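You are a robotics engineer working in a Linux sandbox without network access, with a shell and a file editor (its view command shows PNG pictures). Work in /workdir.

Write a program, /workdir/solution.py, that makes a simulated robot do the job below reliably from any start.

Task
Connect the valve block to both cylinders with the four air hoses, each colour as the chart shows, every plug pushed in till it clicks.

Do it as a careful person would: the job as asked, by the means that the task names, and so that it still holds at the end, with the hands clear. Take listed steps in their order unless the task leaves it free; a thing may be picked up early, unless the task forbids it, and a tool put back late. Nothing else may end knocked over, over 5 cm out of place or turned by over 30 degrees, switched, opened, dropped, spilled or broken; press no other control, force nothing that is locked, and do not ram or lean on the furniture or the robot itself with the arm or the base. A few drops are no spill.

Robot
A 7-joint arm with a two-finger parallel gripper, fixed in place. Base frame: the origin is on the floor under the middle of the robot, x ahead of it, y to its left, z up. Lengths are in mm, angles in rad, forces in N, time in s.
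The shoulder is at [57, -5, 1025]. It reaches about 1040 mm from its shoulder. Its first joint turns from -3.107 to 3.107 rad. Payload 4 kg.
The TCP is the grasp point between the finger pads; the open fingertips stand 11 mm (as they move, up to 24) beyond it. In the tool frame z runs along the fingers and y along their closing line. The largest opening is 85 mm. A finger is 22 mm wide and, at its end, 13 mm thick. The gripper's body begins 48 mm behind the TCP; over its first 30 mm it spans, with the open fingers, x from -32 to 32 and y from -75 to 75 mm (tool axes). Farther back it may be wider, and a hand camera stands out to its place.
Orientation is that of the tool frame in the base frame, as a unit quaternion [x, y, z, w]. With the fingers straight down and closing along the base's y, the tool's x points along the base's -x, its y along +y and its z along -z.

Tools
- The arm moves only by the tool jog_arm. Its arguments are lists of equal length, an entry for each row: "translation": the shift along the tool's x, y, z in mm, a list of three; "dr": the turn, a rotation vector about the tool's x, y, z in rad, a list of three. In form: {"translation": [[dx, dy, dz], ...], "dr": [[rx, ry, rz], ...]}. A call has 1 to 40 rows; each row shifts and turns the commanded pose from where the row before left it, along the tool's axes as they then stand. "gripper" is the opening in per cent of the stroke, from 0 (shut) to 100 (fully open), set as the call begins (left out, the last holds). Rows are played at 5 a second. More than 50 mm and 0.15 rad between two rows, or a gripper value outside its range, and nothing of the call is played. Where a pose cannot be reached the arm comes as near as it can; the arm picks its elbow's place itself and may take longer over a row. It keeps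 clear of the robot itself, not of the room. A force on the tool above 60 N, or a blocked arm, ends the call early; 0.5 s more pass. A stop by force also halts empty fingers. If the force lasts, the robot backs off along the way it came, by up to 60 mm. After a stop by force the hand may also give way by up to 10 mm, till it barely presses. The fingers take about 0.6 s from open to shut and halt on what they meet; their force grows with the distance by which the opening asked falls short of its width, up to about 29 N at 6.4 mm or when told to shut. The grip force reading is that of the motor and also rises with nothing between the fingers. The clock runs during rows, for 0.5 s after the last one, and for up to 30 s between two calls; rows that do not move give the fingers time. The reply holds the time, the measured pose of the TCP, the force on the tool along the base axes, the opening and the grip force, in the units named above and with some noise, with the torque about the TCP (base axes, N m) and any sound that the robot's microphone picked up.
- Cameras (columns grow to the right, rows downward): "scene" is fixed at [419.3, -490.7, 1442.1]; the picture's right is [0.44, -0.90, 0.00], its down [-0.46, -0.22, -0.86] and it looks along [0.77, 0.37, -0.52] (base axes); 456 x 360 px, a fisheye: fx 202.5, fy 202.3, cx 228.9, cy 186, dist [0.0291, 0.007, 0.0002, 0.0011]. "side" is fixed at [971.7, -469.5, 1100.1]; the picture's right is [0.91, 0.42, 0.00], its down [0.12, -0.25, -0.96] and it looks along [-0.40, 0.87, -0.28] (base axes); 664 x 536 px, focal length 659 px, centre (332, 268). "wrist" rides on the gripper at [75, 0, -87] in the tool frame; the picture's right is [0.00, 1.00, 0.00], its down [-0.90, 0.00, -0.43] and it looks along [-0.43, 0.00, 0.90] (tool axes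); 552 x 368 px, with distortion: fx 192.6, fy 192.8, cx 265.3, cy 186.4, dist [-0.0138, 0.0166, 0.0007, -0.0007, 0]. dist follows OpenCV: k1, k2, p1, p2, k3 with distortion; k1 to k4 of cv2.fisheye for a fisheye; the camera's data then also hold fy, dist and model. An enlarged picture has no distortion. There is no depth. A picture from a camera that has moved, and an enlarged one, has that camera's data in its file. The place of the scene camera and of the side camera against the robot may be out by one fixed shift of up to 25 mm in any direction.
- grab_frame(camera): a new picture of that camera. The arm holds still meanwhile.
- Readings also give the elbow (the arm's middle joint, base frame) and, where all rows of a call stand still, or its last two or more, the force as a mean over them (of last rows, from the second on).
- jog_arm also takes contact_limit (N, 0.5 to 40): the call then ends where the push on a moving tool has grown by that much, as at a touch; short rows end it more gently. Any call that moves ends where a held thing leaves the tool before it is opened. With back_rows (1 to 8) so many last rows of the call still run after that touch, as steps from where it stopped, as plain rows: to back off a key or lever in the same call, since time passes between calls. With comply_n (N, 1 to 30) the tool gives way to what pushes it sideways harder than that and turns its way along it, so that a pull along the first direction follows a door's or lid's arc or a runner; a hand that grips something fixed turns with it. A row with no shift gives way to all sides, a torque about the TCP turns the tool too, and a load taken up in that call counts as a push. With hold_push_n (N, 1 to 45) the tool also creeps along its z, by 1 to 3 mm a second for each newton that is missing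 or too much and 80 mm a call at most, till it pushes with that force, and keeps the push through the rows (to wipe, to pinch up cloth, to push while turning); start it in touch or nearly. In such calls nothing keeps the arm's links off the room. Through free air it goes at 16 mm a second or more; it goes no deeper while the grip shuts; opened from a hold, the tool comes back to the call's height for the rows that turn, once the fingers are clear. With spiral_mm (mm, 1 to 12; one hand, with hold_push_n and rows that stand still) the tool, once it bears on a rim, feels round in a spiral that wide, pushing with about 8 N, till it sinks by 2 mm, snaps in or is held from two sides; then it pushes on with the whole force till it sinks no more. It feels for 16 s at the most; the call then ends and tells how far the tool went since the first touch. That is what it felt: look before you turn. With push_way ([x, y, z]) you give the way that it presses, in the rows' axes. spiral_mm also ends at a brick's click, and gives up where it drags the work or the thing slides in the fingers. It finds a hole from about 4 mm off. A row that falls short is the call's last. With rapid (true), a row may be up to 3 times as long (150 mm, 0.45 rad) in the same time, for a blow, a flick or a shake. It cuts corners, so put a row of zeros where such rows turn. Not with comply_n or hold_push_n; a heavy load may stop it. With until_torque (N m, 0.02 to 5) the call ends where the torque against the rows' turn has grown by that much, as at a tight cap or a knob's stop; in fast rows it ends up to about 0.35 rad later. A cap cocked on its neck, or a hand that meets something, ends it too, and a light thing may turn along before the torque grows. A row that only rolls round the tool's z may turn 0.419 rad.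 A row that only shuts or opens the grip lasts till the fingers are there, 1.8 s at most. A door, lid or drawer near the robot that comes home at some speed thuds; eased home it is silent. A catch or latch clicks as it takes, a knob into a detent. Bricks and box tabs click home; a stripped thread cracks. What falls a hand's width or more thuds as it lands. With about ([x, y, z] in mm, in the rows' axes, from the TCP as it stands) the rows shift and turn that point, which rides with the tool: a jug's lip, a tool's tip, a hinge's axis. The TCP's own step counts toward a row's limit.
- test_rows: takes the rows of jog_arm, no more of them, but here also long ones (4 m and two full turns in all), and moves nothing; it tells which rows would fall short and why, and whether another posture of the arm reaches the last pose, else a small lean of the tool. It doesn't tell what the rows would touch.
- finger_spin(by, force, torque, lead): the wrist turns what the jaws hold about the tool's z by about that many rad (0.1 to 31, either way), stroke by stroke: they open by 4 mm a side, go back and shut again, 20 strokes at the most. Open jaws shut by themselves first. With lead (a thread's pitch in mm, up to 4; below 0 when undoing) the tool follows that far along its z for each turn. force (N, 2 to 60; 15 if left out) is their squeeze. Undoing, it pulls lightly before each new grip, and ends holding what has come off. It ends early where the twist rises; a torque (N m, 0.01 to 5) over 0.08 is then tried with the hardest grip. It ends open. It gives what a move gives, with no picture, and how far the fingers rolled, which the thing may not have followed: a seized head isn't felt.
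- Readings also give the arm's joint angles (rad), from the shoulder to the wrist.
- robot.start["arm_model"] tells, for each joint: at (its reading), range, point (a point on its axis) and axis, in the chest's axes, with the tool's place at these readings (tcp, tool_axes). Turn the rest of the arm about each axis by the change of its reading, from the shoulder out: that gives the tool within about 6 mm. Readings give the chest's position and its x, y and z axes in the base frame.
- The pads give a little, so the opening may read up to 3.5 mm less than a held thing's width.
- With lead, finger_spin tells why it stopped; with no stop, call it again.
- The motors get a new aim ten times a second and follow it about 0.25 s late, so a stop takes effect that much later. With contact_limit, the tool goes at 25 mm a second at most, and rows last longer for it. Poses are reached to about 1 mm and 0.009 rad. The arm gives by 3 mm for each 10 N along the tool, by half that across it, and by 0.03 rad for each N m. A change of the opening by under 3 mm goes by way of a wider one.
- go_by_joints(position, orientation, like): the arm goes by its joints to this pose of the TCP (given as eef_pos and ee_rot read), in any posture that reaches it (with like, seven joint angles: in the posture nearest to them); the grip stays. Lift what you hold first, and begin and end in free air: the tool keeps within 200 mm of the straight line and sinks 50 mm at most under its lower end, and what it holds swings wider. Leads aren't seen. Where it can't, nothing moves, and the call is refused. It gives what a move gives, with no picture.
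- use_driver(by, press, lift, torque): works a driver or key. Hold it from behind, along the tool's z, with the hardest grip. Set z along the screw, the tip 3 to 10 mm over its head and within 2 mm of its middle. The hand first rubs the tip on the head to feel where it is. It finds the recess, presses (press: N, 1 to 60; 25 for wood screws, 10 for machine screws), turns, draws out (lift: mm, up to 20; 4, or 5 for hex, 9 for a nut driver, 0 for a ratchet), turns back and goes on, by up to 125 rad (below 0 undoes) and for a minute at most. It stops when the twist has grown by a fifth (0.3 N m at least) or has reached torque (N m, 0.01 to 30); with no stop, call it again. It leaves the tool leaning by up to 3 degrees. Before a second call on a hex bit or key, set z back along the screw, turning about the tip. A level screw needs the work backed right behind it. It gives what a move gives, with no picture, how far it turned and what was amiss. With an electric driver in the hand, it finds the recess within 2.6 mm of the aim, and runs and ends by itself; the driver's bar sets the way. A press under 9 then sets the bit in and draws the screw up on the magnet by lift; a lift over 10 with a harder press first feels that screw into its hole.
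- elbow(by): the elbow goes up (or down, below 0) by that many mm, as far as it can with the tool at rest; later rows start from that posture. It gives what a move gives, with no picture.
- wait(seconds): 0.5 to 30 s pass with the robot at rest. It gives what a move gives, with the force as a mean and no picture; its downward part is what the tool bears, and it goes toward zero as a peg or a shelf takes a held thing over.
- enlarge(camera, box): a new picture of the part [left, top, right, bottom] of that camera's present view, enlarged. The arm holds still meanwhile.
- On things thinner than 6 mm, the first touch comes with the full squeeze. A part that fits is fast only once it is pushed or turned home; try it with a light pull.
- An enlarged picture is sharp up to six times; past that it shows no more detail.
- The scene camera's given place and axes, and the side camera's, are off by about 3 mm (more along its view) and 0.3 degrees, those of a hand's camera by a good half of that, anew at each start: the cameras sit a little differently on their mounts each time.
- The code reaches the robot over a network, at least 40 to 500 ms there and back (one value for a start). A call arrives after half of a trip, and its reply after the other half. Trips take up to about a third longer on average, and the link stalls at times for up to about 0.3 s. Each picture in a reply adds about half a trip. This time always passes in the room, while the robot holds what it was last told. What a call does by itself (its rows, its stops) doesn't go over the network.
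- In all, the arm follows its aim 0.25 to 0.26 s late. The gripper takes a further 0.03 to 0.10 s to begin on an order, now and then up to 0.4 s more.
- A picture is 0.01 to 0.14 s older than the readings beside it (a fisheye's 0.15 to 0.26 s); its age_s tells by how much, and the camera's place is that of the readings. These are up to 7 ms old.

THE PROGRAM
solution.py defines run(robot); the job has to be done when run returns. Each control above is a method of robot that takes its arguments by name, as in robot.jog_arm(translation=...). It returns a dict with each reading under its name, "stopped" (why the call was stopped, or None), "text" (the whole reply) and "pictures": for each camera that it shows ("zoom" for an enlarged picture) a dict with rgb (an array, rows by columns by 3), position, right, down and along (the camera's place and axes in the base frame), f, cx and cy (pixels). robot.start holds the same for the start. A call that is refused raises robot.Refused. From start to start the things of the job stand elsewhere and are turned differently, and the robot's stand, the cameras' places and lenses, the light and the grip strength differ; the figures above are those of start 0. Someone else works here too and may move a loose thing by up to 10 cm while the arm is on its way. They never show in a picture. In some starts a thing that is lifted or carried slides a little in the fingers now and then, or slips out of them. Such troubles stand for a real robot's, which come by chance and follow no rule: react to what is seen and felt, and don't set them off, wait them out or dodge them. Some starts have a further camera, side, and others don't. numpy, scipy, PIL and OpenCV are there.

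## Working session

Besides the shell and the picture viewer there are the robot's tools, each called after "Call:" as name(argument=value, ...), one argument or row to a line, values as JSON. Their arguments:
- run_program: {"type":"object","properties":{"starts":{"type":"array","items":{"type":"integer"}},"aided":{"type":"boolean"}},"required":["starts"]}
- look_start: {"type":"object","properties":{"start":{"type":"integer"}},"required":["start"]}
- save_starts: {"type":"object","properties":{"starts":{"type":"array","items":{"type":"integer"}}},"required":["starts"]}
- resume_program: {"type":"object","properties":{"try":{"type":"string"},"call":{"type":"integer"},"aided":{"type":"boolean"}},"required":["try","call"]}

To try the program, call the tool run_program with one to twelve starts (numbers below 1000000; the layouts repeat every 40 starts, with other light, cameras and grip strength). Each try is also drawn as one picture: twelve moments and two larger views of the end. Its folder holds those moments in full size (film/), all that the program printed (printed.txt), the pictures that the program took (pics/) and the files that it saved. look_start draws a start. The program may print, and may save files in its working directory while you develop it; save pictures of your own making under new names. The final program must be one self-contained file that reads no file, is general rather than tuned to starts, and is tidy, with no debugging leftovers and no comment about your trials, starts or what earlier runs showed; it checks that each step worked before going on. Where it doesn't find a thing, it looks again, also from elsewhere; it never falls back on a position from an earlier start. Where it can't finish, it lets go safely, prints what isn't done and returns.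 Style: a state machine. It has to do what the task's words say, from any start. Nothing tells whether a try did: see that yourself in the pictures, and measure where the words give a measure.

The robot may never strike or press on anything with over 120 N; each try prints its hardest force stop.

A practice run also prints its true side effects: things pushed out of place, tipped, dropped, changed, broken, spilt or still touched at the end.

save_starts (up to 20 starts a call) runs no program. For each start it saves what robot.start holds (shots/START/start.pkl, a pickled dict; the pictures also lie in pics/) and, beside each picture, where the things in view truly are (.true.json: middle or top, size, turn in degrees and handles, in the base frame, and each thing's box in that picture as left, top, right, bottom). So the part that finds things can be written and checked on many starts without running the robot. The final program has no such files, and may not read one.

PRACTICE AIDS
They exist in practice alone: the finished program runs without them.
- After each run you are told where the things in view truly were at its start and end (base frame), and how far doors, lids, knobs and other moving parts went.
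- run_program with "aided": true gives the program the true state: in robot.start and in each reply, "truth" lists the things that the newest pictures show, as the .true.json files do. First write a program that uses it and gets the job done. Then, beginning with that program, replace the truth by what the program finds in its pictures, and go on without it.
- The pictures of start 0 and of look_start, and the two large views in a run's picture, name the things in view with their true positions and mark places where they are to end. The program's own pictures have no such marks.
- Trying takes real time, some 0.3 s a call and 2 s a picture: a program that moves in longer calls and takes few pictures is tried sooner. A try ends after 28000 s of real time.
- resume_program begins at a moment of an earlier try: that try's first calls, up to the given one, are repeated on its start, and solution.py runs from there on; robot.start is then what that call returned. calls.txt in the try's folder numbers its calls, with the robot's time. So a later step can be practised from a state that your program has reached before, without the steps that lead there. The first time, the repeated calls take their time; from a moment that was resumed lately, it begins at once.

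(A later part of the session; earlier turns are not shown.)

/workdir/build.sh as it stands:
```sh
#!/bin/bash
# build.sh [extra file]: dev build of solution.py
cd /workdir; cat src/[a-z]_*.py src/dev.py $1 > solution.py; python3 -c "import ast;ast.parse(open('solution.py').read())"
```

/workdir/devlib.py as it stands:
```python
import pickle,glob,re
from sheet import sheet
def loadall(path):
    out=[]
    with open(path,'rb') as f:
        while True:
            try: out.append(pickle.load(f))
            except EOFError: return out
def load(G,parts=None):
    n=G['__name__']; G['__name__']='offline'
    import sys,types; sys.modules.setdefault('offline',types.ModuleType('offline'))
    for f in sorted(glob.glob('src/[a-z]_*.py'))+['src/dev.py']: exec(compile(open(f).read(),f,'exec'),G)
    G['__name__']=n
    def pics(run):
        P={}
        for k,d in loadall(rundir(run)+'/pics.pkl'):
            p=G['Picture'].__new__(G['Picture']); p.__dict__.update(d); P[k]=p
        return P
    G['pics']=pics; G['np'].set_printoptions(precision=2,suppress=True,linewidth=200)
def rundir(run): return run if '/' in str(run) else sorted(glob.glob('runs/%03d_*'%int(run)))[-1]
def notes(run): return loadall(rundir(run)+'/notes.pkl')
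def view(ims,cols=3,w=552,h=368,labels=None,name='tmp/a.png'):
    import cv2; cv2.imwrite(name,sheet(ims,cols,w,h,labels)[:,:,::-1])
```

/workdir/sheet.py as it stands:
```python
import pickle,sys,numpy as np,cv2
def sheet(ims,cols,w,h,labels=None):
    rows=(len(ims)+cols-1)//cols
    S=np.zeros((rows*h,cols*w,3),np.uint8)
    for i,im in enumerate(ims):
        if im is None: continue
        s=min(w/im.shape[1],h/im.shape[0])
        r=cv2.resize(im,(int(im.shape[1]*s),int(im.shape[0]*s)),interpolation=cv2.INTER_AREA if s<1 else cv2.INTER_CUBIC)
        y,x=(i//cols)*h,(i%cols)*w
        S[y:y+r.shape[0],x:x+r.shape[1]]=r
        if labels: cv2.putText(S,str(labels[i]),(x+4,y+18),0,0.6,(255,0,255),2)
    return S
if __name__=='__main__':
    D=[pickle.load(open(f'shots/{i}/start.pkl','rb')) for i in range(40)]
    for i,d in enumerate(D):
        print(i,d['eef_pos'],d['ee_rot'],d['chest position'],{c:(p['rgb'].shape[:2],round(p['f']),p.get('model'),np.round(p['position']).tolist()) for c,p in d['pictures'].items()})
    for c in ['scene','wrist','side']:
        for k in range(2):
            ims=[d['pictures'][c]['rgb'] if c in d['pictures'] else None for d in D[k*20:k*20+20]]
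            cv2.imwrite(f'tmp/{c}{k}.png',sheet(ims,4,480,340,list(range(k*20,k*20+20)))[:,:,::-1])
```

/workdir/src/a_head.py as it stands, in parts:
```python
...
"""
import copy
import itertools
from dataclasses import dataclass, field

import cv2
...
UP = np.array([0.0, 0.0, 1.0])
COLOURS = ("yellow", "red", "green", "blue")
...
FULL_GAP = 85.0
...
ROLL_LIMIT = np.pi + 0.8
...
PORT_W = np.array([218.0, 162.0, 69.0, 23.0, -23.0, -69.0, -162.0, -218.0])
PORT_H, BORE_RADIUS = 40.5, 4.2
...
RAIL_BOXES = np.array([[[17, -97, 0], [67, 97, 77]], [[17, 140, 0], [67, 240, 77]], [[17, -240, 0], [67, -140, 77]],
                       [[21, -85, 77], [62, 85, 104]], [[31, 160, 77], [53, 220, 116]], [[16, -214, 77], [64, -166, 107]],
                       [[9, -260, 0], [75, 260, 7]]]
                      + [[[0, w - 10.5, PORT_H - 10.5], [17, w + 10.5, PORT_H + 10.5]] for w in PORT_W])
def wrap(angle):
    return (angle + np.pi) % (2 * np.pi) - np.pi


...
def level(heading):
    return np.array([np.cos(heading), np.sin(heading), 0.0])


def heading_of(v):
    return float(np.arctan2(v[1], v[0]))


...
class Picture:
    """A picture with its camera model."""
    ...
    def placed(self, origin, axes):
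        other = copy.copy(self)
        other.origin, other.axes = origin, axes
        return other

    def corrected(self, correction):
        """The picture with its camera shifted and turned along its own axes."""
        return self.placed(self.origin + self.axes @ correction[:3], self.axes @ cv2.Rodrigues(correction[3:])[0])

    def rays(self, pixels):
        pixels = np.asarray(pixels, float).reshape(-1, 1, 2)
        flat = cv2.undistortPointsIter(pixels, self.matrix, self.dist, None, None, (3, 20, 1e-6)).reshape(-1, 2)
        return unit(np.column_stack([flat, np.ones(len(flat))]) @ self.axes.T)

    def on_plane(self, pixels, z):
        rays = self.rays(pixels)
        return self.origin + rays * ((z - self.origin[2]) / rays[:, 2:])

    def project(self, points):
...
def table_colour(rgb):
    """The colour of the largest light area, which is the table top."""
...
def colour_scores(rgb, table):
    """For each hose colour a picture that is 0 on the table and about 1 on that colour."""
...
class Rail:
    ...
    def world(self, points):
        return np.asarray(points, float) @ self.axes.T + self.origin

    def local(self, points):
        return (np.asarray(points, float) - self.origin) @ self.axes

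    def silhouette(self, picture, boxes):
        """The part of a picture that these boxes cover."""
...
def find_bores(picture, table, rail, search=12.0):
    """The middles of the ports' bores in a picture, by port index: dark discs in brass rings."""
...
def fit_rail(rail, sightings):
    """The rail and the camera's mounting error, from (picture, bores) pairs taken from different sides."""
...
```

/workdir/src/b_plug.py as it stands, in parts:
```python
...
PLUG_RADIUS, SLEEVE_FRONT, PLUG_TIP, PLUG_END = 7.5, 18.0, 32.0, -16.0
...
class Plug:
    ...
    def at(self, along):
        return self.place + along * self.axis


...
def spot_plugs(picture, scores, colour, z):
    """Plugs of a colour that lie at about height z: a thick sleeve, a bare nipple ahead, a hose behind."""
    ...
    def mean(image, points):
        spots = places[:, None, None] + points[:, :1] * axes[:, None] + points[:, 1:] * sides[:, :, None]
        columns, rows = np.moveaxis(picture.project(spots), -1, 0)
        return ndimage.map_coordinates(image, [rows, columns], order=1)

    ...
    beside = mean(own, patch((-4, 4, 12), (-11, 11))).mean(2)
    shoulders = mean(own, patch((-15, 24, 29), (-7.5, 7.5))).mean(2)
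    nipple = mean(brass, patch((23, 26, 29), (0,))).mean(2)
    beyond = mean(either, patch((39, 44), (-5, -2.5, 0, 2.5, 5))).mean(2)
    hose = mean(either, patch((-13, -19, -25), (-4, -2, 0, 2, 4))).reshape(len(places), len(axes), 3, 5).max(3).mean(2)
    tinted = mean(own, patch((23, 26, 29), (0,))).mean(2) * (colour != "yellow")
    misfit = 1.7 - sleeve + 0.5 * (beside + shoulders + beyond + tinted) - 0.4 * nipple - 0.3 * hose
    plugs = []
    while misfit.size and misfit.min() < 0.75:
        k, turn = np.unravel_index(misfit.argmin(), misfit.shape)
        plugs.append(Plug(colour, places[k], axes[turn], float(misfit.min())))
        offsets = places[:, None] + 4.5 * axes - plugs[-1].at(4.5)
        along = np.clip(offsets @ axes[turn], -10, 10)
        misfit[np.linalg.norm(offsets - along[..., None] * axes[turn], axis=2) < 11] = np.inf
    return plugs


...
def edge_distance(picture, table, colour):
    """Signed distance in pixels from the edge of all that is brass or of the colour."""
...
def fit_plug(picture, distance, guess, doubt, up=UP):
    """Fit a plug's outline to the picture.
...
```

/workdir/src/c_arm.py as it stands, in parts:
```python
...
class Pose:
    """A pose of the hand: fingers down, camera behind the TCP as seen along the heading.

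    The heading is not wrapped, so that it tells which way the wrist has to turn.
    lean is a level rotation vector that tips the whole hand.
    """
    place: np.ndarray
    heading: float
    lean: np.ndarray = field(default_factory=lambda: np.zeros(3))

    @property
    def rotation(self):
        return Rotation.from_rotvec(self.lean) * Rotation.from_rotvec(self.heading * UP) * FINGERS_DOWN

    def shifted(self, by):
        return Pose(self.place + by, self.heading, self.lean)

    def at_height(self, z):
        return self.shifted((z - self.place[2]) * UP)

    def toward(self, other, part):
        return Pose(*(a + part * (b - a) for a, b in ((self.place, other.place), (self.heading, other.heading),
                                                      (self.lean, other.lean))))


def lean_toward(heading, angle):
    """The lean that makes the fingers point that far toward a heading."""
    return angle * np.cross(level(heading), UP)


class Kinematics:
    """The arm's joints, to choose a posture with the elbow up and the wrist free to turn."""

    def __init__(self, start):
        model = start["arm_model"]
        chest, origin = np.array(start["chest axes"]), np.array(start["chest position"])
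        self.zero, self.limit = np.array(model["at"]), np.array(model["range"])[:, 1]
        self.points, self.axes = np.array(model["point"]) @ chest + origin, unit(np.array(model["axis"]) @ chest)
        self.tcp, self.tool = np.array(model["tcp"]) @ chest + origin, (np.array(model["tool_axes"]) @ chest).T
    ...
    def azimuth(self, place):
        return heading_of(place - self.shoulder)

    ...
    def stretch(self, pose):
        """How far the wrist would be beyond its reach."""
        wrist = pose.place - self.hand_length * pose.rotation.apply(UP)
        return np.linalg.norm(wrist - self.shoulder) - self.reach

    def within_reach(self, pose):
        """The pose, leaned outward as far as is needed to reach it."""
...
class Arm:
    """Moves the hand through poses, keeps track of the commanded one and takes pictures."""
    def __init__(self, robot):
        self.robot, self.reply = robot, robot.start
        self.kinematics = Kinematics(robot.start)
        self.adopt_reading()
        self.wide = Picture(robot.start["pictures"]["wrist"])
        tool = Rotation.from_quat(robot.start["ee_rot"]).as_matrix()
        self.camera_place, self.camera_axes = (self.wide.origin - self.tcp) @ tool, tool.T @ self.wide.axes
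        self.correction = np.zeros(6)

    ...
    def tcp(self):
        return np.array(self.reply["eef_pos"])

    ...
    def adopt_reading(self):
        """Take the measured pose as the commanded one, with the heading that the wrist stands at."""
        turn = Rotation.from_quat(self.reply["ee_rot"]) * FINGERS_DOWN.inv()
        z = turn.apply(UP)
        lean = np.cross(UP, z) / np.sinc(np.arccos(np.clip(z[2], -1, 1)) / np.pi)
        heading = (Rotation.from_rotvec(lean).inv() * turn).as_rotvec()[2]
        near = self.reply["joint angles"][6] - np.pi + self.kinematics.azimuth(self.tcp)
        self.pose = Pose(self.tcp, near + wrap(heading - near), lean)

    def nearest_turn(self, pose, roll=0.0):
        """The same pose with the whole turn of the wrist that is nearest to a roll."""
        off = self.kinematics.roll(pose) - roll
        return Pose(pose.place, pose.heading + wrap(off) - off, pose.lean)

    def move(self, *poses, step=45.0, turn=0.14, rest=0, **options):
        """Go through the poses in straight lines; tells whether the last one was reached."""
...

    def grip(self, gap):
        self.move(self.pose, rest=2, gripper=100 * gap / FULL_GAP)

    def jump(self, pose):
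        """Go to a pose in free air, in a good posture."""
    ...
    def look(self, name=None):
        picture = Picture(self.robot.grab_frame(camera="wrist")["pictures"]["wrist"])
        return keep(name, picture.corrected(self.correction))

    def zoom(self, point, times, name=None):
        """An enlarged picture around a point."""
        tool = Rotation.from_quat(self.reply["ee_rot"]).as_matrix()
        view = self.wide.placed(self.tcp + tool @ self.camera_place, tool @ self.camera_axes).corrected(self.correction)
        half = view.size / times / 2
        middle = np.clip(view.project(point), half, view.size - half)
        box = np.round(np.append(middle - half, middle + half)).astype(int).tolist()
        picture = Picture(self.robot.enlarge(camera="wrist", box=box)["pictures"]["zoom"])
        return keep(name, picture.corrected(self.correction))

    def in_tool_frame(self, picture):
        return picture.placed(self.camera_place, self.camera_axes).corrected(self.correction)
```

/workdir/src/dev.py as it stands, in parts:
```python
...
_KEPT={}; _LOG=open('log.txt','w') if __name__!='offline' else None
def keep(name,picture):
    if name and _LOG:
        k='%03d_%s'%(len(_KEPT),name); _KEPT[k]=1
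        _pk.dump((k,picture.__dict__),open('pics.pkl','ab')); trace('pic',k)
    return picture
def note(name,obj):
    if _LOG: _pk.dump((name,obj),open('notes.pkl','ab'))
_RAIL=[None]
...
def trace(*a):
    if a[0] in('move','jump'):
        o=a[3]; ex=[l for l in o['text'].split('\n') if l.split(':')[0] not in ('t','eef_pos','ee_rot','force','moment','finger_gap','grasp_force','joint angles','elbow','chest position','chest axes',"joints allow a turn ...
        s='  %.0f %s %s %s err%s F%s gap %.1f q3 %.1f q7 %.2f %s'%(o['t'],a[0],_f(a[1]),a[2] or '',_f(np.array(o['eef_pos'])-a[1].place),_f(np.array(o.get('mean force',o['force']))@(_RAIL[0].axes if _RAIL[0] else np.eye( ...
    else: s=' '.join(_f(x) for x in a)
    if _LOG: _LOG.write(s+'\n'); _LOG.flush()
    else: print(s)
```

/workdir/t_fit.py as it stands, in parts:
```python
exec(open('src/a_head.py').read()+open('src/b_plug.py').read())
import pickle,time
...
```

```bash
cd /workdir; python3 - <<'E'
s=open('src/b_plug.py').read()
s=s.replace("misfit.min() < 0.75","misfit.min() < 0.62")
open('src/b_plug.py','w').write(s)
s=open('src/a_head.py').read()
s=s.replace("import copy\n","import copy\nimport enum\n").replace("import itertools\n","import itertools\nfrom collections import Counter\n")
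open('src/a_head.py','w').write(s)
s=open('src/c_arm.py').read()
s=s.replace('''    def grip(self, gap):''','''    def settle(self, pose, tolerance=0.5):
        """Go to a pose and make up for what the hand falls short of it."""
        aim = pose
        for _ in range(4):
            if not self.move(aim, rest=2):
                return False
            miss = pose.place - self.tcp
            if np.linalg.norm(miss) < tolerance:
                break
            aim = aim.shifted(miss)
        return True

    def grip(self, gap):''')
s=s.replace('''    @property
    def gap(self):''','''    @property
    def tool(self):
        return Rotation.from_quat(self.reply["ee_rot"]).as_matrix()

    @property
    def gap(self):''')
s=s.replace('''        tool = Rotation.from_quat(robot.start["ee_rot"]).as_matrix()
        self.camera_place, self.camera_axes = (self.wide.origin - self.tcp) @ tool, tool.T @ self.wide.axes''','''        self.camera_place, self.camera_axes = (self.wide.origin - self.tcp) @ self.tool, self.tool.T @ self.wide.axes''')
s=s.replace('''        tool = Rotation.from_quat(self.reply["ee_rot"]).as_matrix()
        view = self.wide.placed(self.tcp + tool @ self.camera_place, tool @ self.camera_axes).corrected(self.correction)
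''','''        view = self.wide.placed(self.tcp + self.tool @ self.camera_place, self.tool @ self.camera_axes)
''')
s=s.replace('''        picture = Picture(self.robot.grab_frame(camera="wrist")["pictures"]["wrist"])
        return keep(name, picture.corrected(self.correction))''','''        reply = self.robot.grab_frame(camera="wrist")
        picture = Picture(reply["pictures"]["wrist"]).corrected(self.correction)
        keep(name, picture, self, reply)  #DEV
        return picture''')
s=s.replace('''        picture = Picture(self.robot.enlarge(camera="wrist", box=box)["pictures"]["zoom"])
        return keep(name, picture.corrected(self.correction))''','''        reply = self.robot.enlarge(camera="wrist", box=box)
        picture = Picture(reply["pictures"]["zoom"]).corrected(self.correction)
        keep(name, picture, self, reply)  #DEV
        return picture''')
a=s.index("\n    def in_tool_frame")
s=s[:a]
s=s.replace('''class Kinematics:''','''def hand_points(gap):
    """Points on the outside of the fingers, the gripper's body and the camera, in the tool frame."""
    half = gap / 2
    rings = [(-11, 11, half + 13, 23), (-11, 11, half + 13, 8), (-12, 12, half + 15, -10), (-18, 18, half + 32, -25),
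             (-20, 20, min(half + 50, 75), -40), (-32, 32, 72, -48), (-38, 38, 72, -78), (-45, 60, 45, -100),
             (55, 93, 22, -72), (55, 97, 22, -105)]
    return np.array([[x, y, z] for x0, x1, y1, z in rings
                     for x in np.linspace(x0, x1, 2 + int((x1 - x0) / 15))
                     for y in np.linspace(-y1, y1, 2 + int(y1 / 7))])


def clearance(points, boxes):
    """The least distance of any of the points from the boxes; below zero inside."""
    outside = np.maximum(boxes[:, 0] - points[:, None], points[:, None] - boxes[:, 1])
    return float(np.min(np.linalg.norm(np.maximum(outside, 0), axis=2) + np.minimum(outside.max(2), 0)))


class Kinematics:''')
open('src/c_arm.py','w').write(s)
s=open('src/dev.py').read()
s=s.replace('''def keep(name,picture):
    if name and _LOG:
        k='%03d_%s'%(len(_KEPT),name); _KEPT[k]=1
        _pk.dump((k,picture.__dict__),open('pics.pkl','ab')); trace('pic',k)
    return picture''','''def keep(name,picture,arm,reply):
    if name and _LOG:
        k='%03d_%s'%(len(_KEPT),name); _KEPT[k]=1
        d=dict(picture.__dict__,tcp=arm.tcp,tool=arm.tool,truth=reply.get('truth'),gap=arm.gap)
        _pk.dump((k,d),open('pics.pkl','ab')); trace('pic',k)''')
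open('src/dev.py','w').write(s)
E
cat > src/e_job.py <<'E'

# ---------------------------------------------------------------- the job

class State(enum.Enum):
    FIND_RAIL = enum.auto()
    MEASURE_PORTS = enum.auto()
    READ_CHART = enum.auto()
    CHOOSE = enum.auto()
    SEARCH = enum.auto()
    EXAMINE = enum.auto()
    GRASP = enum.auto()
    SHIFT = enum.auto()
    CARRY = enum.auto()
    AIM = enum.auto()
    PUSH = enum.auto()
    RELEASE = enum.auto()
    INSPECT = enum.auto()
    PARK = enum.auto()
    DONE = enum.auto()


@dataclass
class Grasp:
    pose: Pose
    gap: float
    direct: bool
    cost: float


VIEW_H, HOVER_H = 220.0, 105.0
HOLD_DEPTH = 17.0
STAND_OFF = 26.0
HELD_GAP = (11.0, 15.9)
CHART_BOX = np.array([[150, -400, 0], [500, 400, 280]])


class Job:
    def __init__(self, robot):
        self.arm = Arm(robot)
        self.kinematics = self.arm.kinematics
        self.table = table_colour(self.arm.wide.rgb)
        self.rail = None
        self.wiring = {}
        self.seated = {}
        self.tries = Counter()
        self.last_seen = {}
        self.colour = self.port = self.plug = self.grasp_plan = self.held = None

    def run(self):
        state = State.FIND_RAIL
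        while state is not State.DONE:
            trace("==", state.name, self.colour, self.port)  #DEV
            state = getattr(self, state.name.lower())()

    # ---- helpers

    def pose_at(self, u, w, h, turn=0.0, pitch=0.0):
        heading = self.rail.heading + turn
        return self.kinematics.within_reach(Pose(self.rail.world([u, w, h]), heading, lean_toward(heading, pitch)))

    def obstacles(self):
        plugs = [[[-34, PORT_W[port] - 8, PORT_H - 8], [0, PORT_W[port] + 8, PORT_H + 8]] for port in self.seated]
        return np.concatenate([RAIL_BOXES, np.reshape(plugs, (-1, 2, 3))])

    def room(self, pose, gap):
        points = self.rail.local(pose.place + pose.rotation.apply(hand_points(gap)))
        return clearance(points, np.concatenate([self.obstacles(), [CHART_BOX]]))

    def scores(self, picture):
        """Colour scores of what lies loose on the table."""
        free = ~self.rail.silhouette(picture, self.obstacles())
        return {colour: score * free for colour, score in colour_scores(picture.rgb, self.table).items()}

    def spot(self, picture, scores, z=None):
        plugs = spot_plugs(picture, scores, self.colour, z or self.rail.table + PLUG_RADIUS)
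        return [plug for plug in plugs if self.rail.local(plug.place)[0] < 150]

    def rise(self, h):
        arm = self.arm
        if arm.pose.place[2] < self.rail.table + h - 1:
            arm.move(self.kinematics.within_reach(arm.pose.at_height(self.rail.table + h)))

    def travel(self, pose):
        """Take the empty hand to a pose high over the table, and get the elbow up on the way."""
        arm = self.arm
        self.rise(VIEW_H)
        roll = self.kinematics.roll(arm.pose)
        if abs(arm.reply["joint angles"][2]) > 0.5 or abs(roll - self.kinematics.roll(pose)) > 2.5:
            arm.move(Pose(pose.place, arm.pose.heading - roll + np.clip(roll, -2.5, 2.5)
                          + self.kinematics.azimuth(pose.place) - self.kinematics.azimuth(arm.pose.place), pose.lean))
            arm.jump(pose)
        return arm.move(arm.nearest_turn(pose, self.kinematics.roll(pose)), rest=2)

    # ---- states

    def find_rail(self):
        arm = self.arm
        self.rail = find_rail(arm.wide)
        ahead, z = self.kinematics.azimuth(arm.tcp), max(arm.tcp[2], 1100.0)
        for radius, side in itertools.product((340, 450), (0, 0.6, -0.6, 1.2, -1.2)):
            if self.rail:
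                break
            place = self.kinematics.shoulder * [1, 1, 0] + radius * level(ahead + side) + z * UP
            arm.jump(arm.nearest_turn(Pose(place, ahead + side), self.kinematics.roll(arm.pose)))
            arm.move(arm.pose, rest=1)
            self.rail = find_rail(arm.look("search"))
        _RAIL[0] = self.rail  #DEV
        return State.MEASURE_PORTS if self.rail else State.DONE

    def measure_ports(self):
        arm, sightings = self.arm, []
        first = arm.nearest_turn(self.pose_at(-80, -130, VIEW_H, 0.5, 0.2), -np.pi + 0.5)
        arm.move(Pose(first.place, arm.pose.heading))
        arm.jump(first)
        for u, w, h, turn, pitch in ((-70, -160, 120, 0.45, 0.2), (-60, 0, 120, 0, 0.45), (-70, 160, 120, -0.3, 0.1)):
            arm.move(arm.nearest_turn(self.pose_at(u, w, h, turn, pitch), self.kinematics.roll(arm.pose)), rest=3)
            if not sightings:
                self.table = table_colour(arm.look("table").rgb)
            picture = arm.zoom(self.rail.world([0, 0.85 * w, PORT_H]), 2.2, "ports")
            sightings.append((picture, find_bores(picture, self.table, self.rail)))
        self.rail, arm.correction, miss = fit_rail(self.rail, sightings)
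        _RAIL[0] = self.rail  #DEV
        trace("rail", self.rail.origin, self.rail.heading, arm.correction[:3], 1000 * arm.correction[3:], miss)  #DEV
        note("rail", (self.rail.origin, self.rail.heading, arm.correction, self.table))  #DEV
        return State.READ_CHART

    def read_chart(self):
        arm = self.arm
        arm.move(arm.nearest_turn(self.pose_at(-10, 0, 280, 0, 0.8), self.kinematics.roll(arm.pose)), rest=2)
        arm.look("chart")
        arm.zoom(self.rail.world([250, 0, 130]), 2.0, "chartz")
        self.wiring = {"yellow": (0, 4), "red": (1, 2), "green": (5, 6), "blue": (3, 7)}
        return State.CHOOSE

    def choose(self):
        for colour in COLOURS:
            if self.tries[colour] < 6 and any(port not in self.seated for port in self.wiring[colour]):
                self.colour = colour
                self.tries[colour] += 1
                return State.SEARCH
        return State.INSPECT

    def search(self):
        arm = self.arm
        ports = [port for port in self.wiring[self.colour] if port not in self.seated]
        likely = self.last_seen.get(self.colour)
        plugs = []
        for w in [likely] * (likely is not None) + [300, -300, 0]:
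            self.travel(arm.nearest_turn(self.pose_at(-115, np.clip(w, -380, 380), VIEW_H, np.pi)))
            if arm.gap < 80:
                arm.move(arm.pose, rest=2, gripper=100)
            picture = arm.look("over")
            scores = self.scores(picture)
            for colour in COLOURS:
                seen = [self.rail.local(p.place) for p in spot_plugs(picture, scores, colour, self.rail.table + PLUG_RADIUS)]
                seen = [place[1] for place in seen if place[0] < 150]
                if seen:
                    self.last_seen[colour] = float(np.mean(seen[:2]))
            plugs = self.spot(picture, scores)[:len(ports)]
            trace("seen", plugs)  #DEV
            if plugs:
                break
        if not plugs:
            return State.CHOOSE
        side = np.sign(self.last_seen[self.colour] - PORT_W[list(self.wiring[self.colour])].mean())
        self.port = min(ports, key=lambda port: side * PORT_W[port])
        self.plug = max(plugs, key=lambda plug: side * self.rail.local(plug.place)[1])
        self.side = side
        return State.EXAMINE

    def goal(self):
        """The hand's pose with the held plug at the stand-off before its port."""
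        place = self.rail.ports[self.port] - (PLUG_TIP + STAND_OFF) * self.rail.axes[:, 0] + HOLD_DEPTH * UP
        return Pose(place, self.rail.heading)

    def wound(self, pose):
        """The pose with the turn of the wrist from which the hose is best swung to its port."""
        goal = self.goal()
        turn = wrap(goal.heading - pose.heading + 1.3 * self.side) - 1.3 * self.side
        options = []
        for swing in (turn, turn - 2 * np.pi * np.sign(turn)):
            for k in (-1, 0, 1):
                start = self.arm.nearest_turn(pose, 2 * np.pi * k)
                rolls = [self.kinematics.roll(start), self.kinematics.roll(Pose(goal.place, start.heading + swing))]
                worst = np.abs(rolls).max()
                options.append((worst + 10 * (worst > ROLL_LIMIT) + 3 * (swing != turn), start, swing))
        _, start, self.swing = min(options, key=lambda option: option[0])
        return start

    def examine(self):
        arm, plug = self.arm, self.plug
        for _ in range(3):
            hover = Pose(plug.place + 15 * plug.axis, heading_of(plug.axis)).at_height(self.rail.table + HOVER_H)
            while self.room(hover, FULL_GAP) < 15 and hover.place[2] < self.rail.table + VIEW_H:
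                hover = hover.shifted(10 * UP)
            hover = self.wound(self.kinematics.within_reach(hover))
            arm.move(self.kinematics.within_reach(hover.at_height(max(hover.place[2], arm.pose.place[2] - 60))), hover, rest=2)
            picture = arm.zoom(plug.at(5), 3.5, "plug")
            scores = self.scores(picture)
            near = sorted(self.spot(picture, scores), key=lambda other: np.linalg.norm(other.place - plug.place))
            if not near:
                return State.CHOOSE
            found = fit_plug(picture, edge_distance(picture, self.table, self.colour), near[0], [4, 4, 2, 0.2, 0.1])
            trace("fit", near[0], found)  #DEV
            note("plug", (len(_KEPT) - 1, found.__dict__))  #DEV
            moved = np.linalg.norm(found.place - plug.place) > 25 or found.axis @ plug.axis < 0.8
            plug = found
            if not moved:
                break
        self.plug = plug
        place = picture.on_plane(picture.project(plug.place), self.rail.table + PLUG_RADIUS)[0]
        pose = Pose(place + HOLD_DEPTH * UP, heading_of(plug.axis))
        self.grasp_plan = Grasp(self.wound(pose), 28.0, True, 0)
        trace("room", self.room(pose, 28), self.kinematics.stretch(pose), self.swing)  #DEV
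        if self.room(pose, 28) < 3 or self.kinematics.stretch(pose) > 0:
            self.tries[self.colour] = 99
            return State.CHOOSE
        return State.GRASP

    def grasp(self):
        arm, plan = self.arm, self.grasp_plan
        arm.move(plan.pose.at_height(arm.pose.place[2]), gripper=100 * plan.gap / FULL_GAP)
        arm.settle(plan.pose.shifted(22 * UP), 1.0)
        low = arm.pose.shifted(-22 * UP)
        if not arm.move(low.shifted(7 * UP), contact_limit=4) or not arm.move(low, step=2, contact_limit=3):
            arm.move(arm.pose.shifted(UP))
        arm.grip(0)
        if not HELD_GAP[0] < arm.gap < HELD_GAP[1]:
            arm.grip(plan.gap)
            self.rise(HOVER_H)
            return State.CHOOSE
        return State.CARRY

    def carry(self):
        arm, goal = self.arm, self.goal()
        start = arm.pose
        goal.heading = start.heading + self.swing + wrap(goal.heading - start.heading - self.swing)
        first = not any(port in self.seated for port in self.wiring[self.colour])
        z = self.rail.table + (CARRY_H if first else 110)
        u, w, _ = self.rail.local(start.place)
        toward = np.clip(PORT_W[self.port] - w, -120, 120)
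        via = Pose(self.rail.world([-90, w + toward, 0]), start.heading + 0.6 * (goal.heading - start.heading))
        over = goal.shifted(-25 * self.rail.axes[:, 0])
        path = [start.shifted(30 * UP), start.toward(via, 0.15).at_height(z), via.at_height(z), over.at_height(z),
                goal.shifted(25 * UP)]
        for pose in path:
            arm.move(self.kinematics.within_reach(pose), step=25, turn=0.12)
            if not HELD_GAP[0] < arm.gap:
                self.rise(HOVER_H)
                return State.CHOOSE
        arm.settle(goal)
        return State.AIM

    def aim(self):
        arm, rail = self.arm, self.rail
        inward = rail.axes[:, 0]
        picture = arm.zoom(arm.tcp + arm.tool @ [-18, 0, HOLD_DEPTH], 4.0, "held")
        guess = Plug(self.colour, arm.tcp + arm.tool @ [0, 0, HOLD_DEPTH], -arm.tool[:, 0])
        plug = fit_plug(picture, edge_distance(picture, self.table, self.colour), guess, [4, 1.5, 2, 0.03, 0.1])
        bores = find_bores(picture, self.table, rail, 5.0)
        port = rail.ports[self.port]
        if self.port in bores:
            ray = picture.rays(bores[self.port])[0]
            port = picture.origin + ray * (ray @ (port - picture.origin))
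        trace("held", plug, (plug.place - arm.tcp) @ arm.tool, plug.axis @ arm.tool, "port", (port - rail.ports[self.port]) @ rail.axes)  #DEV
        note("held", (len(_KEPT) - 1, plug.__dict__))  #DEV
        self.mouth, self.tip = port, (plug.at(PLUG_TIP) - arm.tcp) @ arm.tool
        shift = port - 4 * inward - plug.at(PLUG_TIP)
        miss = arm.pose.place - arm.tcp
        arm.settle(Pose(arm.tcp + shift, arm.pose.heading, arm.pose.lean), 0.4)
        return State.PUSH

    def depth(self):
        return (self.arm.tcp + self.arm.tool @ self.tip - self.mouth) @ self.rail.axes[:, 0]

    def push(self):
        arm, inward = self.arm, self.rail.axes[:, 0]
        before = arm.pose
        arm.move(before.shifted(13 * inward), step=2, rest=2, contact_limit=9)
        trace("depth", self.depth())  #DEV
        if self.depth() < 3:
            arm.zoom(self.mouth, 6, "rim")
            arm.move(before.shifted(-(STAND_OFF - 4) * inward), rest=2)
            self.tries[self.port] += 1
            return State.AIM if self.tries[self.port] < 3 else State.RELEASE
        heard = False
        for reach in (28, 32, 36):
            arm.move(before.shifted(reach * inward), step=3, rest=2, contact_limit=20)
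            trace("depth", self.depth())  #DEV
            heard = "snap" in str(arm.reply.get("heard"))
            if heard:
                break
        relaxed = before.shifted((self.depth() + 3) * inward)
        arm.move(relaxed.shifted(-5 * inward), step=4, rest=3)
        trace("pull", self.depth(), arm.force @ inward, heard)  #DEV
        arm.move(relaxed, rest=1)
        if heard:
            self.seated[self.port] = self.colour
        return State.RELEASE

    def release(self):
        self.arm.grip(28)
        self.arm.move(self.arm.pose.shifted(50 * UP))
        return State.CHOOSE

    def inspect(self):
        self.travel(self.arm.nearest_turn(self.pose_at(-115, 0, VIEW_H, np.pi)))
        self.arm.grip(FULL_GAP)
        self.arm.look("end")
        print("seated", sorted(self.seated), dict(self.tries), "t", self.arm.reply["t"])
        return State.DONE


CARRY_H = 160


def run(robot):
    Job(robot).run()
E
sed -i 's#src/\[a-z\]_\*.py src/dev.py#src/[a-z]_*.py src/dev.py#' build.sh; ./build.sh
```

```text
(no output)
```

Call:
run_program(
  starts=[17,2],
  aided=true,
)

```text
start 17: the program ran to its end; ended at 576 s after 282 calls; force stops 0; side effects: none; picture: runs/011_start17/film.png
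truly, at the start (base frame, mm): red air hose middle [531.0, -363.0, 743.0]; red plug middle [443.0, -263.0, 747.0], turned -113.0 degrees; red plug middle [423.0, -309.0, 747.0], turned -113.0 degrees; blue air hose middle [558.0, 345.0, 743.0]; blue plug middle [453.0, 422.0, 747.0], turned -115.0 degrees; blue plug middle [432.0, 377.0, 747.0], turned -115.0 degrees; yellow air hose middle [604.0, 211.0, 743.0]; yellow plug middle [500.0, 289.0, 747.0], turned -116.0 degrees; yellow plug middle [478.0, 244.0, 747.0], turned -116.0 degrees; green air hose middle [574.0, -500.0, 743.0]; green plug middle [444.0, -487.0, 747.0], turned -85.0 degrees; green plug middle [449.0, -537.0, 747.0], turned -85.0 degrees; hose chart middle [783.0, -170.0, 873.0], turned -107.0 degrees
truly, at the end (base frame, mm): red air hose middle [438.0, 50.0, 759.0]; red plug middle [489.0, -1.0, 780.0], turned -90.0 degrees; red plug middle [489.0, 92.0, 781.0], turned 90.0 degrees; blue air hose middle [377.0, -167.0, 762.0]; blue plug middle [490.0, -288.0, 780.0], turned 90.0 degrees; blue plug middle [489.0, -47.0, 780.0], turned 90.0 degrees; yellow air hose middle [465.0, -4.0, 761.0]; yellow plug middle [489.0, -93.0, 781.0], turned 90.0 degrees; yellow plug middle [490.0, 148.0, 780.0], turned -89.0 degrees; green air hose middle [396.0, -184.0, 774.0]; green plug middle [489.0, -232.0, 781.0], turned -92.0 degrees; green plug middle [489.0, -139.0, 780.0], turned 90.0 degrees; hose chart middle [783.0, -170.0, 873.0], turned -107.0 degrees
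seated [0, 1, 2, 3, 4, 5, 6, 7] {'yellow': 2, 'red': 2, 'green': 2, 'blue': 2} t 574.7

start 2: the program ran to its end; ended at 444 s after 275 calls; force stops 0; side effects: none; picture: runs/011_start2/film.png
truly, at the start (base frame, mm): red air hose middle [681.0, 31.0, 743.0]; red plug middle [565.0, -26.0, 747.0], turned -56.0 degrees; red plug middle [593.0, -68.0, 747.0], turned -56.0 degrees; blue air hose middle [283.0, 656.0, 743.0]; blue plug middle [156.0, 630.0, 747.0], turned -68.0 degrees; blue plug middle [175.0, 584.0, 747.0], turned -68.0 degrees; yellow air hose middle [291.0, 530.0, 743.0]; yellow plug middle [180.0, 467.0, 747.0], turned -55.0 degrees; yellow plug middle [209.0, 426.0, 747.0], turned -55.0 degrees; green air hose middle [852.0, 66.0, 743.0]; green plug middle [729.0, 22.0, 747.0], turned -60.0 degrees; green plug middle [755.0, -21.0, 747.0], turned -60.0 degrees
truly, at the end (base frame, mm): red air hose middle [328.0, 304.0, 768.0]; red plug middle [416.0, 344.0, 780.0], turned -44.0 degrees; red plug middle [351.0, 411.0, 780.0], turned 135.0 degrees; blue air hose middle [445.0, 112.0, 749.0]; blue plug middle [621.0, 143.0, 780.0], turned 135.0 degrees; blue plug middle [309.0, 253.0, 748.0], turned -141.0 degrees; yellow air hose middle [424.0, 317.0, 763.0]; yellow plug middle [482.0, 280.0, 780.0], turned 135.0 degrees; yellow plug middle [252.0, 400.0, 748.0], turned 69.0 degrees; green air hose middle [483.0, 156.0, 773.0]; green plug middle [581.0, 182.0, 781.0], turned -47.0 degrees; green plug middle [515.0, 248.0, 780.0], turned 135.0 degrees; hose chart middle [636.0, 521.0, 873.0], turned -39.0 degrees
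seated [1, 2, 4, 5, 6, 7] {'yellow': 99, 'red': 2, 'green': 2, 'blue': 6} t 443.7
```

View /workdir/runs/011_start17/film.png

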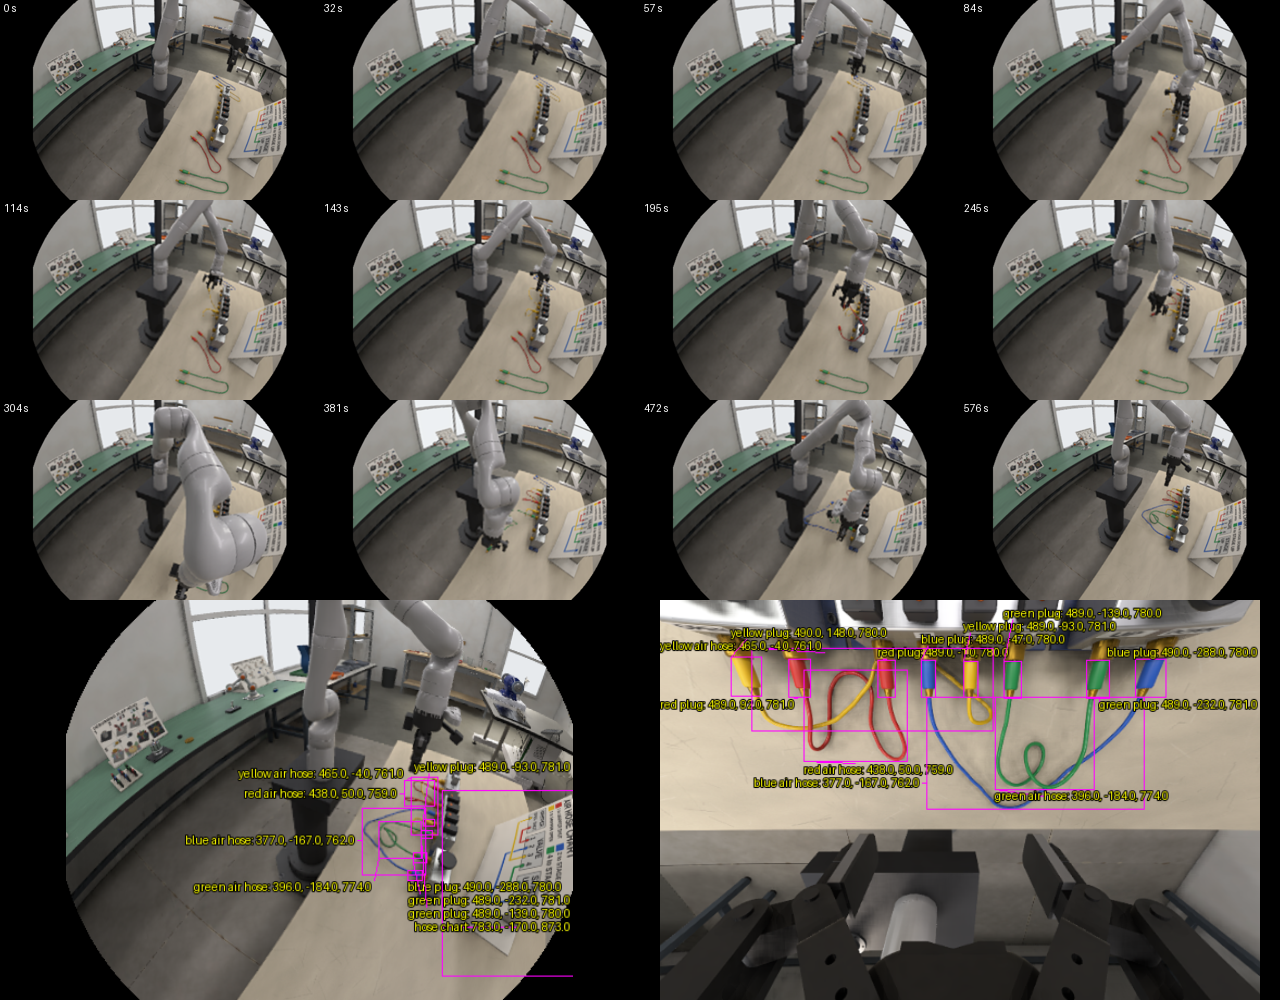

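```bash
cd /workdir; sed -n 1,75p runs/011_start17/log.txt | cut -c1-170; grep -hE '^(held|pull|fit)' runs/011_start17/log.txt
```

```text
== FIND_RAIL None None
== MEASURE_PORTS None None
  2 move P([-80.0 -130.0 220.0] -360 l0.00)  err[-0.7 -1.5 -0.2] F[0.1 0.2 -0.2] gap 85.3 q3 0.6 q7 -2.40 
  5 jump P([-80.0 -130.0 220.0] -331 l0.20)  err[-0.1 -0.3 0.6] F[-0.9 -0.0 0.4] gap 85.3 q3 0.0 q7 -1.85 
  7 move P([-70.0 -160.0 120.0] -334 l0.20)  err[-1.1 0.0 -0.8] F[0.2 -0.1 -0.4] gap 85.3 q3 0.0 q7 -1.76 
pic 000_table
pic 001_ports
bore 5 0.90 1.03 -0.72
bore 6 0.91 0.71 -0.59
bore 7 0.88 0.49 -0.63
  11 move P([-60.0 -0.0 120.0] -360 l0.45)  err[-0.4 0.4 -1.3] F[0.3 0.2 0.3] gap 85.3 q3 -0.4 q7 -1.98 
pic 002_ports
bore 2 0.89 1.21 -0.56
bore 3 0.89 1.01 -0.58
bore 4 0.89 0.92 -0.64
bore 5 0.90 0.65 -0.65
  15 move P([-70.0 160.0 120.0] -377 l0.10)  err[0.6 0.2 -0.3] F[-0.4 0.3 0.3] gap 85.3 q3 1.0 q7 -3.03 
pic 003_ports
bore 1 0.88 1.05 -0.70
bore 2 0.90 0.55 -0.84
rail [500.4 -70.1 740.3] -0.00 [-0.3 0.5 0.2] [-2.1 0.8 -0.7] 0.01
== READ_CHART None None
  19 move P([-10.0 -0.0 280.0] -360 l0.80)  err[-0.5 -0.6 0.2] F[0.2 -0.6 0.1] gap 85.3 q3 1.2 q7 -2.75 
pic 004_chart
pic 005_chartz
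== CHOOSE None None
== SEARCH yellow None
  25 move P([-115.0 300.0 220.0] -288 l0.00)  err[-0.5 0.4 -1.2] F[-0.0 0.2 -0.7] gap 85.3 q3 0.2 q7 -2.44 
  31 jump P([-115.0 300.0 220.0] -180 l0.00)  err[-0.1 -0.1 0.0] F[-0.4 -0.4 -0.7] gap 85.3 q3 -0.0 q7 -0.62 
  33 move P([-115.0 300.0 220.0] -180 l0.00)  err[-0.1 -0.1 0.0] F[0.1 0.1 0.1] gap 85.3 q3 -0.0 q7 -0.62 
pic 006_over
seen (yellow([-13.9 309.8 7.5] h158 s0 m0.10) yellow([7.6 355.1 7.5] h158 s0 m0.11))
== EXAMINE yellow 4
  37 move P([-6.3 360.8 105.0] -202 l0.00)  err[0.6 -0.1 -0.9] F[0.3 0.0 -0.3] gap 85.3 q3 0.1 q7 -0.94 
pic 007_plug
fit yellow([6.3 353.7 7.5] h158 s0 m0.03) yellow([5.0 354.8 7.3] h154 s-7 m0.15)
room 38.78 -189.97 -2.69
== GRASP yellow 4
  39 move P([5.1 354.8 105.0] -206 l0.00) {'gripper': 32.94117647058823} err[0.7 -0.6 -2.0] F[0.7 -0.3 0.6] gap 28.3 q3 0.1 q7 -0.96 
  41 move P([5.1 354.8 46.5] -206 l0.00)  err[1.2 -0.2 -2.2] F[0.0 -0.2 -0.6] gap 28.3 q3 0.1 q7 -0.95 
  42 move P([3.9 355.0 48.7] -206 l0.00)  err[0.5 0.2 -0.6] F[0.1 0.0 0.5] gap 28.3 q3 0.1 q7 -0.96 
  44 move P([4.6 354.6 47.1] -206 l0.00)  err[0.4 -0.4 -0.5] F[-0.0 -0.1 0.1] gap 28.3 q3 0.1 q7 -0.95 
  46 move P([4.6 354.6 32.1] -206 l0.00) {'contact_limit': 4} err[-0.1 0.4 -0.6] F[-0.1 -0.3 1.0] gap 28.3 q3 0.1 q7 -0.95 
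  48 move P([4.6 354.6 25.1] -206 l0.00) {'contact_limit': 3} err[-0.1 -0.0 -1.1] F[-0.9 0.5 0.0] gap 28.3 q3 0.1 q7 -0.95 
  49 move P([4.6 354.6 25.1] -206 l0.00) {'gripper': 0.0} err[0.0 -0.0 -0.9] F[-0.2 0.2 0.0] gap 15.0 q3 0.1 q7 -0.95 
== CARRY yellow 4
  51 move P([4.6 354.6 55.1] -206 l0.00)  err[0.1 -1.2 -0.6] F[0.3 0.1 -0.9] gap 15.0 q3 0.1 q7 -0.95 
  53 move P([-9.6 336.6 160.0] -220 l0.00)  err[-0.6 -0.0 0.3] F[0.5 0.0 0.2] gap 15.0 q3 0.2 q7 -1.15 
  56 move P([-90.0 234.6 160.0] -298 l0.00)  err[0.3 -0.0 0.1] F[0.2 1.2 -0.4] gap 15.0 q3 0.5 q7 -2.23 
  60 move P([-83.0 -23.0 160.0] -360 l0.00)  err[0.3 -1.1 1.0] F[0.4 0.4 0.0] gap 15.0 q3 0.9 q7 -2.44 
  62 move P([-58.0 -23.0 82.5] -360 l0.00)  err[0.2 -1.3 -0.5] F[0.1 0.2 0.5] gap 14.7 q3 0.7 q7 -2.31 
  63 move P([-58.0 -23.0 57.5] -360 l0.00)  err[-0.8 -0.3 -1.8] F[-0.2 0.0 -0.6] gap 14.7 q3 0.7 q7 -2.26 
  65 move P([-57.2 -22.7 59.3] -360 l0.00)  err[-0.6 -0.1 -1.3] F[-0.1 0.1 0.1] gap 14.7 q3 0.7 q7 -2.26 
  67 move P([-57.4 -22.9 58.8] -360 l0.00)  err[-0.4 0.2 -0.7] F[-0.3 0.3 0.1] gap 14.7 q3 0.7 q7 -2.26 
  68 move P([-57.6 -23.2 58.2] -360 l0.00)  err[-0.3 0.4 -0.2] F[-0.2 0.3 0.1] gap 14.7 q3 0.7 q7 -2.26 
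== AIM yellow 4
pic 008_held
bore 4 0.83 0.10 -0.63
held yellow([-55.8 -22.3 40.0] h0 s-2 m0.45) [-2.1 0.5 18.0] [-1.0 0.0 0.0] port [-0.3 0.1 -0.4]
  71 move P([-38.4 -23.4 59.5] -360 l0.00)  err[-1.3 -0.8 -0.1] F[0.0 -0.2 0.6] gap 14.7 q3 0.7 q7 -2.29 
  72 move P([-37.1 -22.6 59.6] -360 l0.00)  err[-1.0 -0.6 -0.4] F[-0.2 -0.1 0.3] gap 14.7 q3 0.7 q7 -2.29 
  74 move P([-37.4 -22.8 59.9] -360 l0.00)  err[-0.6 -0.4 -0.5] F[-0.2 0.1 0.0] gap 14.7 q3 0.7 q7 -2.29 
  76 move P([-37.7 -23.0 60.0] -360 l0.00)  err[-0.3 -0.3 -0.7] F[-0.3 -0.0 0.2] gap 14.7 q3 0.7 q7 -2.29 
== PUSH yellow 4
  78 move P([-24.7 -23.0 60.0] -360 l0.00) {'contact_limit': 9} err[-1.8 -0.1 -1.7] F[-4.0 0.7 -2.1] gap 14.7 q3 0.7 q7 -2.31 
depth 7.67
  81 move P([-9.7 -23.0 60.0] -360 l0.00) {'contact_limit': 20} err[-8.1 0.1 -1.9] F[-14.9 -0.5 2.8] gap 14.7 q3 0.7 q7 -2.34 heard: snap
depth 16.21
  83 move P([-23.5 -23.0 60.0] -360 l0.00)  err[5.5 0.0 -2.3] F[9.9 -0.7 -8.1] gap 14.7 q3 0.7 q7 -2.31 
pull 16.48 9.89 True
  85 move P([-18.5 -23.0 60.0] -360 l0.00)  err[0.6 0.0 -2.0] F[1.2 -0.4 -4.6] gap 14.7 q3 0.7 q7 -2.32 
== RELEASE yellow 4
  87 move P([-18.5 -23.0 60.0] -360 l0.00) {'gripper': 32.94117647058823} err[0.6 0.0 -2.1] F[0.0 0.0 -0.1] gap 28.3 q3 0.7 q7 -2.32 
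  88 move P([-18.5 -23.0 110.0] -360 l0.00)  err[1.5 1.2 1.2] F[0.5 -0.1 -0.2] gap 28.3 q3 0.8 q7 -2.40 
== CHOOSE yellow 4
fit yellow([6.3 353.7 7.5] h158 s0 m0.03) yellow([5.0 354.8 7.3] h154 s-7 m0.15)
held yellow([-55.8 -22.3 40.0] h0 s-2 m0.45) [-2.1 0.5 18.0] [-1.0 0.0 0.0] port [-0.3 0.1 -0.4]
pull 16.48 9.89 True
fit yellow([-85.8 221.2 7.5] h105 s0 m0.02) yellow([-85.0 219.0 6.9] h105 s-5 m0.15)
held yellow([-55.8 218.2 39.3] h0 s-0 m0.39) [-2.1 0.6 18.3] [-1.0 0.0 0.0] port [-0.3 0.1 -0.4]
pull 17.82 9.05 True
fit red([-71.2 -242.7 7.5] h158 s0 m0.03) red([-70.6 -242.5 7.8] h157 s-6 m0.16)
held red([-55.0 162.4 39.3] h-1 s-3 m0.48) [-3.3 0.6 18.6] [-1.0 -0.0 0.0] port [-0.3 0.1 -0.4]
pull 17.12 8.52 True
fit red([-131.6 -79.2 7.5] h-127 s0 m0.02) red([-129.9 -79.2 7.8] h-126 s-7 m0.15)
held red([-56.0 68.7 38.4] h-0 s1 m0.39) [-1.9 0.9 19.5] [-1.0 -0.0 -0.0] port [-0.4 0.3 -0.5]
pull 16.73 8.71 True
fit green([-45.1 -469.0 7.5] h-180 s0 m0.00) green([-45.7 -468.1 3.1] h-175 s-4 m0.14)
held green([-53.2 -69.2 38.2] h-1 s-2 m0.29) [-5.0 0.6 19.4] [-1.0 -0.0 0.0] port [0.0 0.0 0.0]
pull 17.09 10.17 True
fit green([-166.9 -339.1 7.5] h-97 s0 m0.00) green([-167.4 -341.6 4.0] h-96 s-4 m0.13)
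held green([-55.3 -161.4 38.0] h-1 s-2 m0.34) [-2.8 0.6 19.1] [-1.0 -0.0 0.0] port [0.0 0.0 0.0]
pull 17.68 11.93 True
fit blue([-41.8 487.4 7.5] h150 s0 m0.01) blue([-41.9 488.2 6.8] h155 s-7 m0.15)
held blue([-55.8 -217.4 41.0] h-0 s-4 m0.46) [-1.5 0.4 16.4] [-1.0 0.0 0.1] port [-0.3 0.2 -0.3]
pull 16.14 8.83 True
fit blue([-171.1 7.0 7.5] h68 s0 m0.00) blue([-170.3 7.7 7.0] h73 s-7 m0.15)
held blue([-57.7 23.4 40.8] h0 s-4 m0.43) [-0.3 0.4 16.8] [-1.0 -0.0 0.1] port [0.0 0.0 0.0]
pull 15.64 9.16 True
```

```bash
cd /workdir; cat > pv.py <<'E'
import sys
from devlib import *; load(globals())
# pv.py regex cols w run...
ims=[];L=[]
for r in sys.argv[4:]:
    for k,p in pics('runs/'+r).items():
        if re.search(sys.argv[1],k): ims.append(p.rgb); L.append(r.split('start')[1]+' '+k)
w=int(sys.argv[3]); view(ims,int(sys.argv[2]),w,w*2//3,L); print(len(ims))
E
python3 pv.py 'over|end|chart' 4 414 011_start2 011_start17; grep -vE '^  |^bore|^pic' runs/011_start2/log.txt | tail -42 | cut -c1-150
```

```text
42
== AIM blue 7
held blue([-56.8 -218.0 34.7] h1 s10 m0.49) [-1.6 0.1 22.6] [-1.0 0.0 -0.2] port [0.1 0.2 0.1]
== PUSH blue 7
depth 8.24
depth 19.25
pull 19.14 8.73 True
== RELEASE blue 7
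== CHOOSE blue 7
== SEARCH blue 7
seen ()
seen ()
seen (blue([-136.0 90.2 7.5] h75 s0 m0.49))
== EXAMINE blue 3
fit blue([-137.1 86.1 7.5] h75 s0 m0.09) blue([-137.6 88.2 7.0] h71 s-7 m0.47)
room 38.28 -349.10 -1.24
== GRASP blue 3
== CHOOSE blue 3
== SEARCH blue 3
seen ()
seen ()
seen ()
seen ()
== CHOOSE blue 3
== SEARCH blue 3
seen ()
seen ()
seen ()
seen ()
== CHOOSE blue 3
== SEARCH blue 3
seen ()
seen ()
seen ()
seen ()
== CHOOSE blue 3
== SEARCH blue 3
seen ()
seen ()
seen ()
seen ()
== CHOOSE blue 3
== INSPECT blue 3
```

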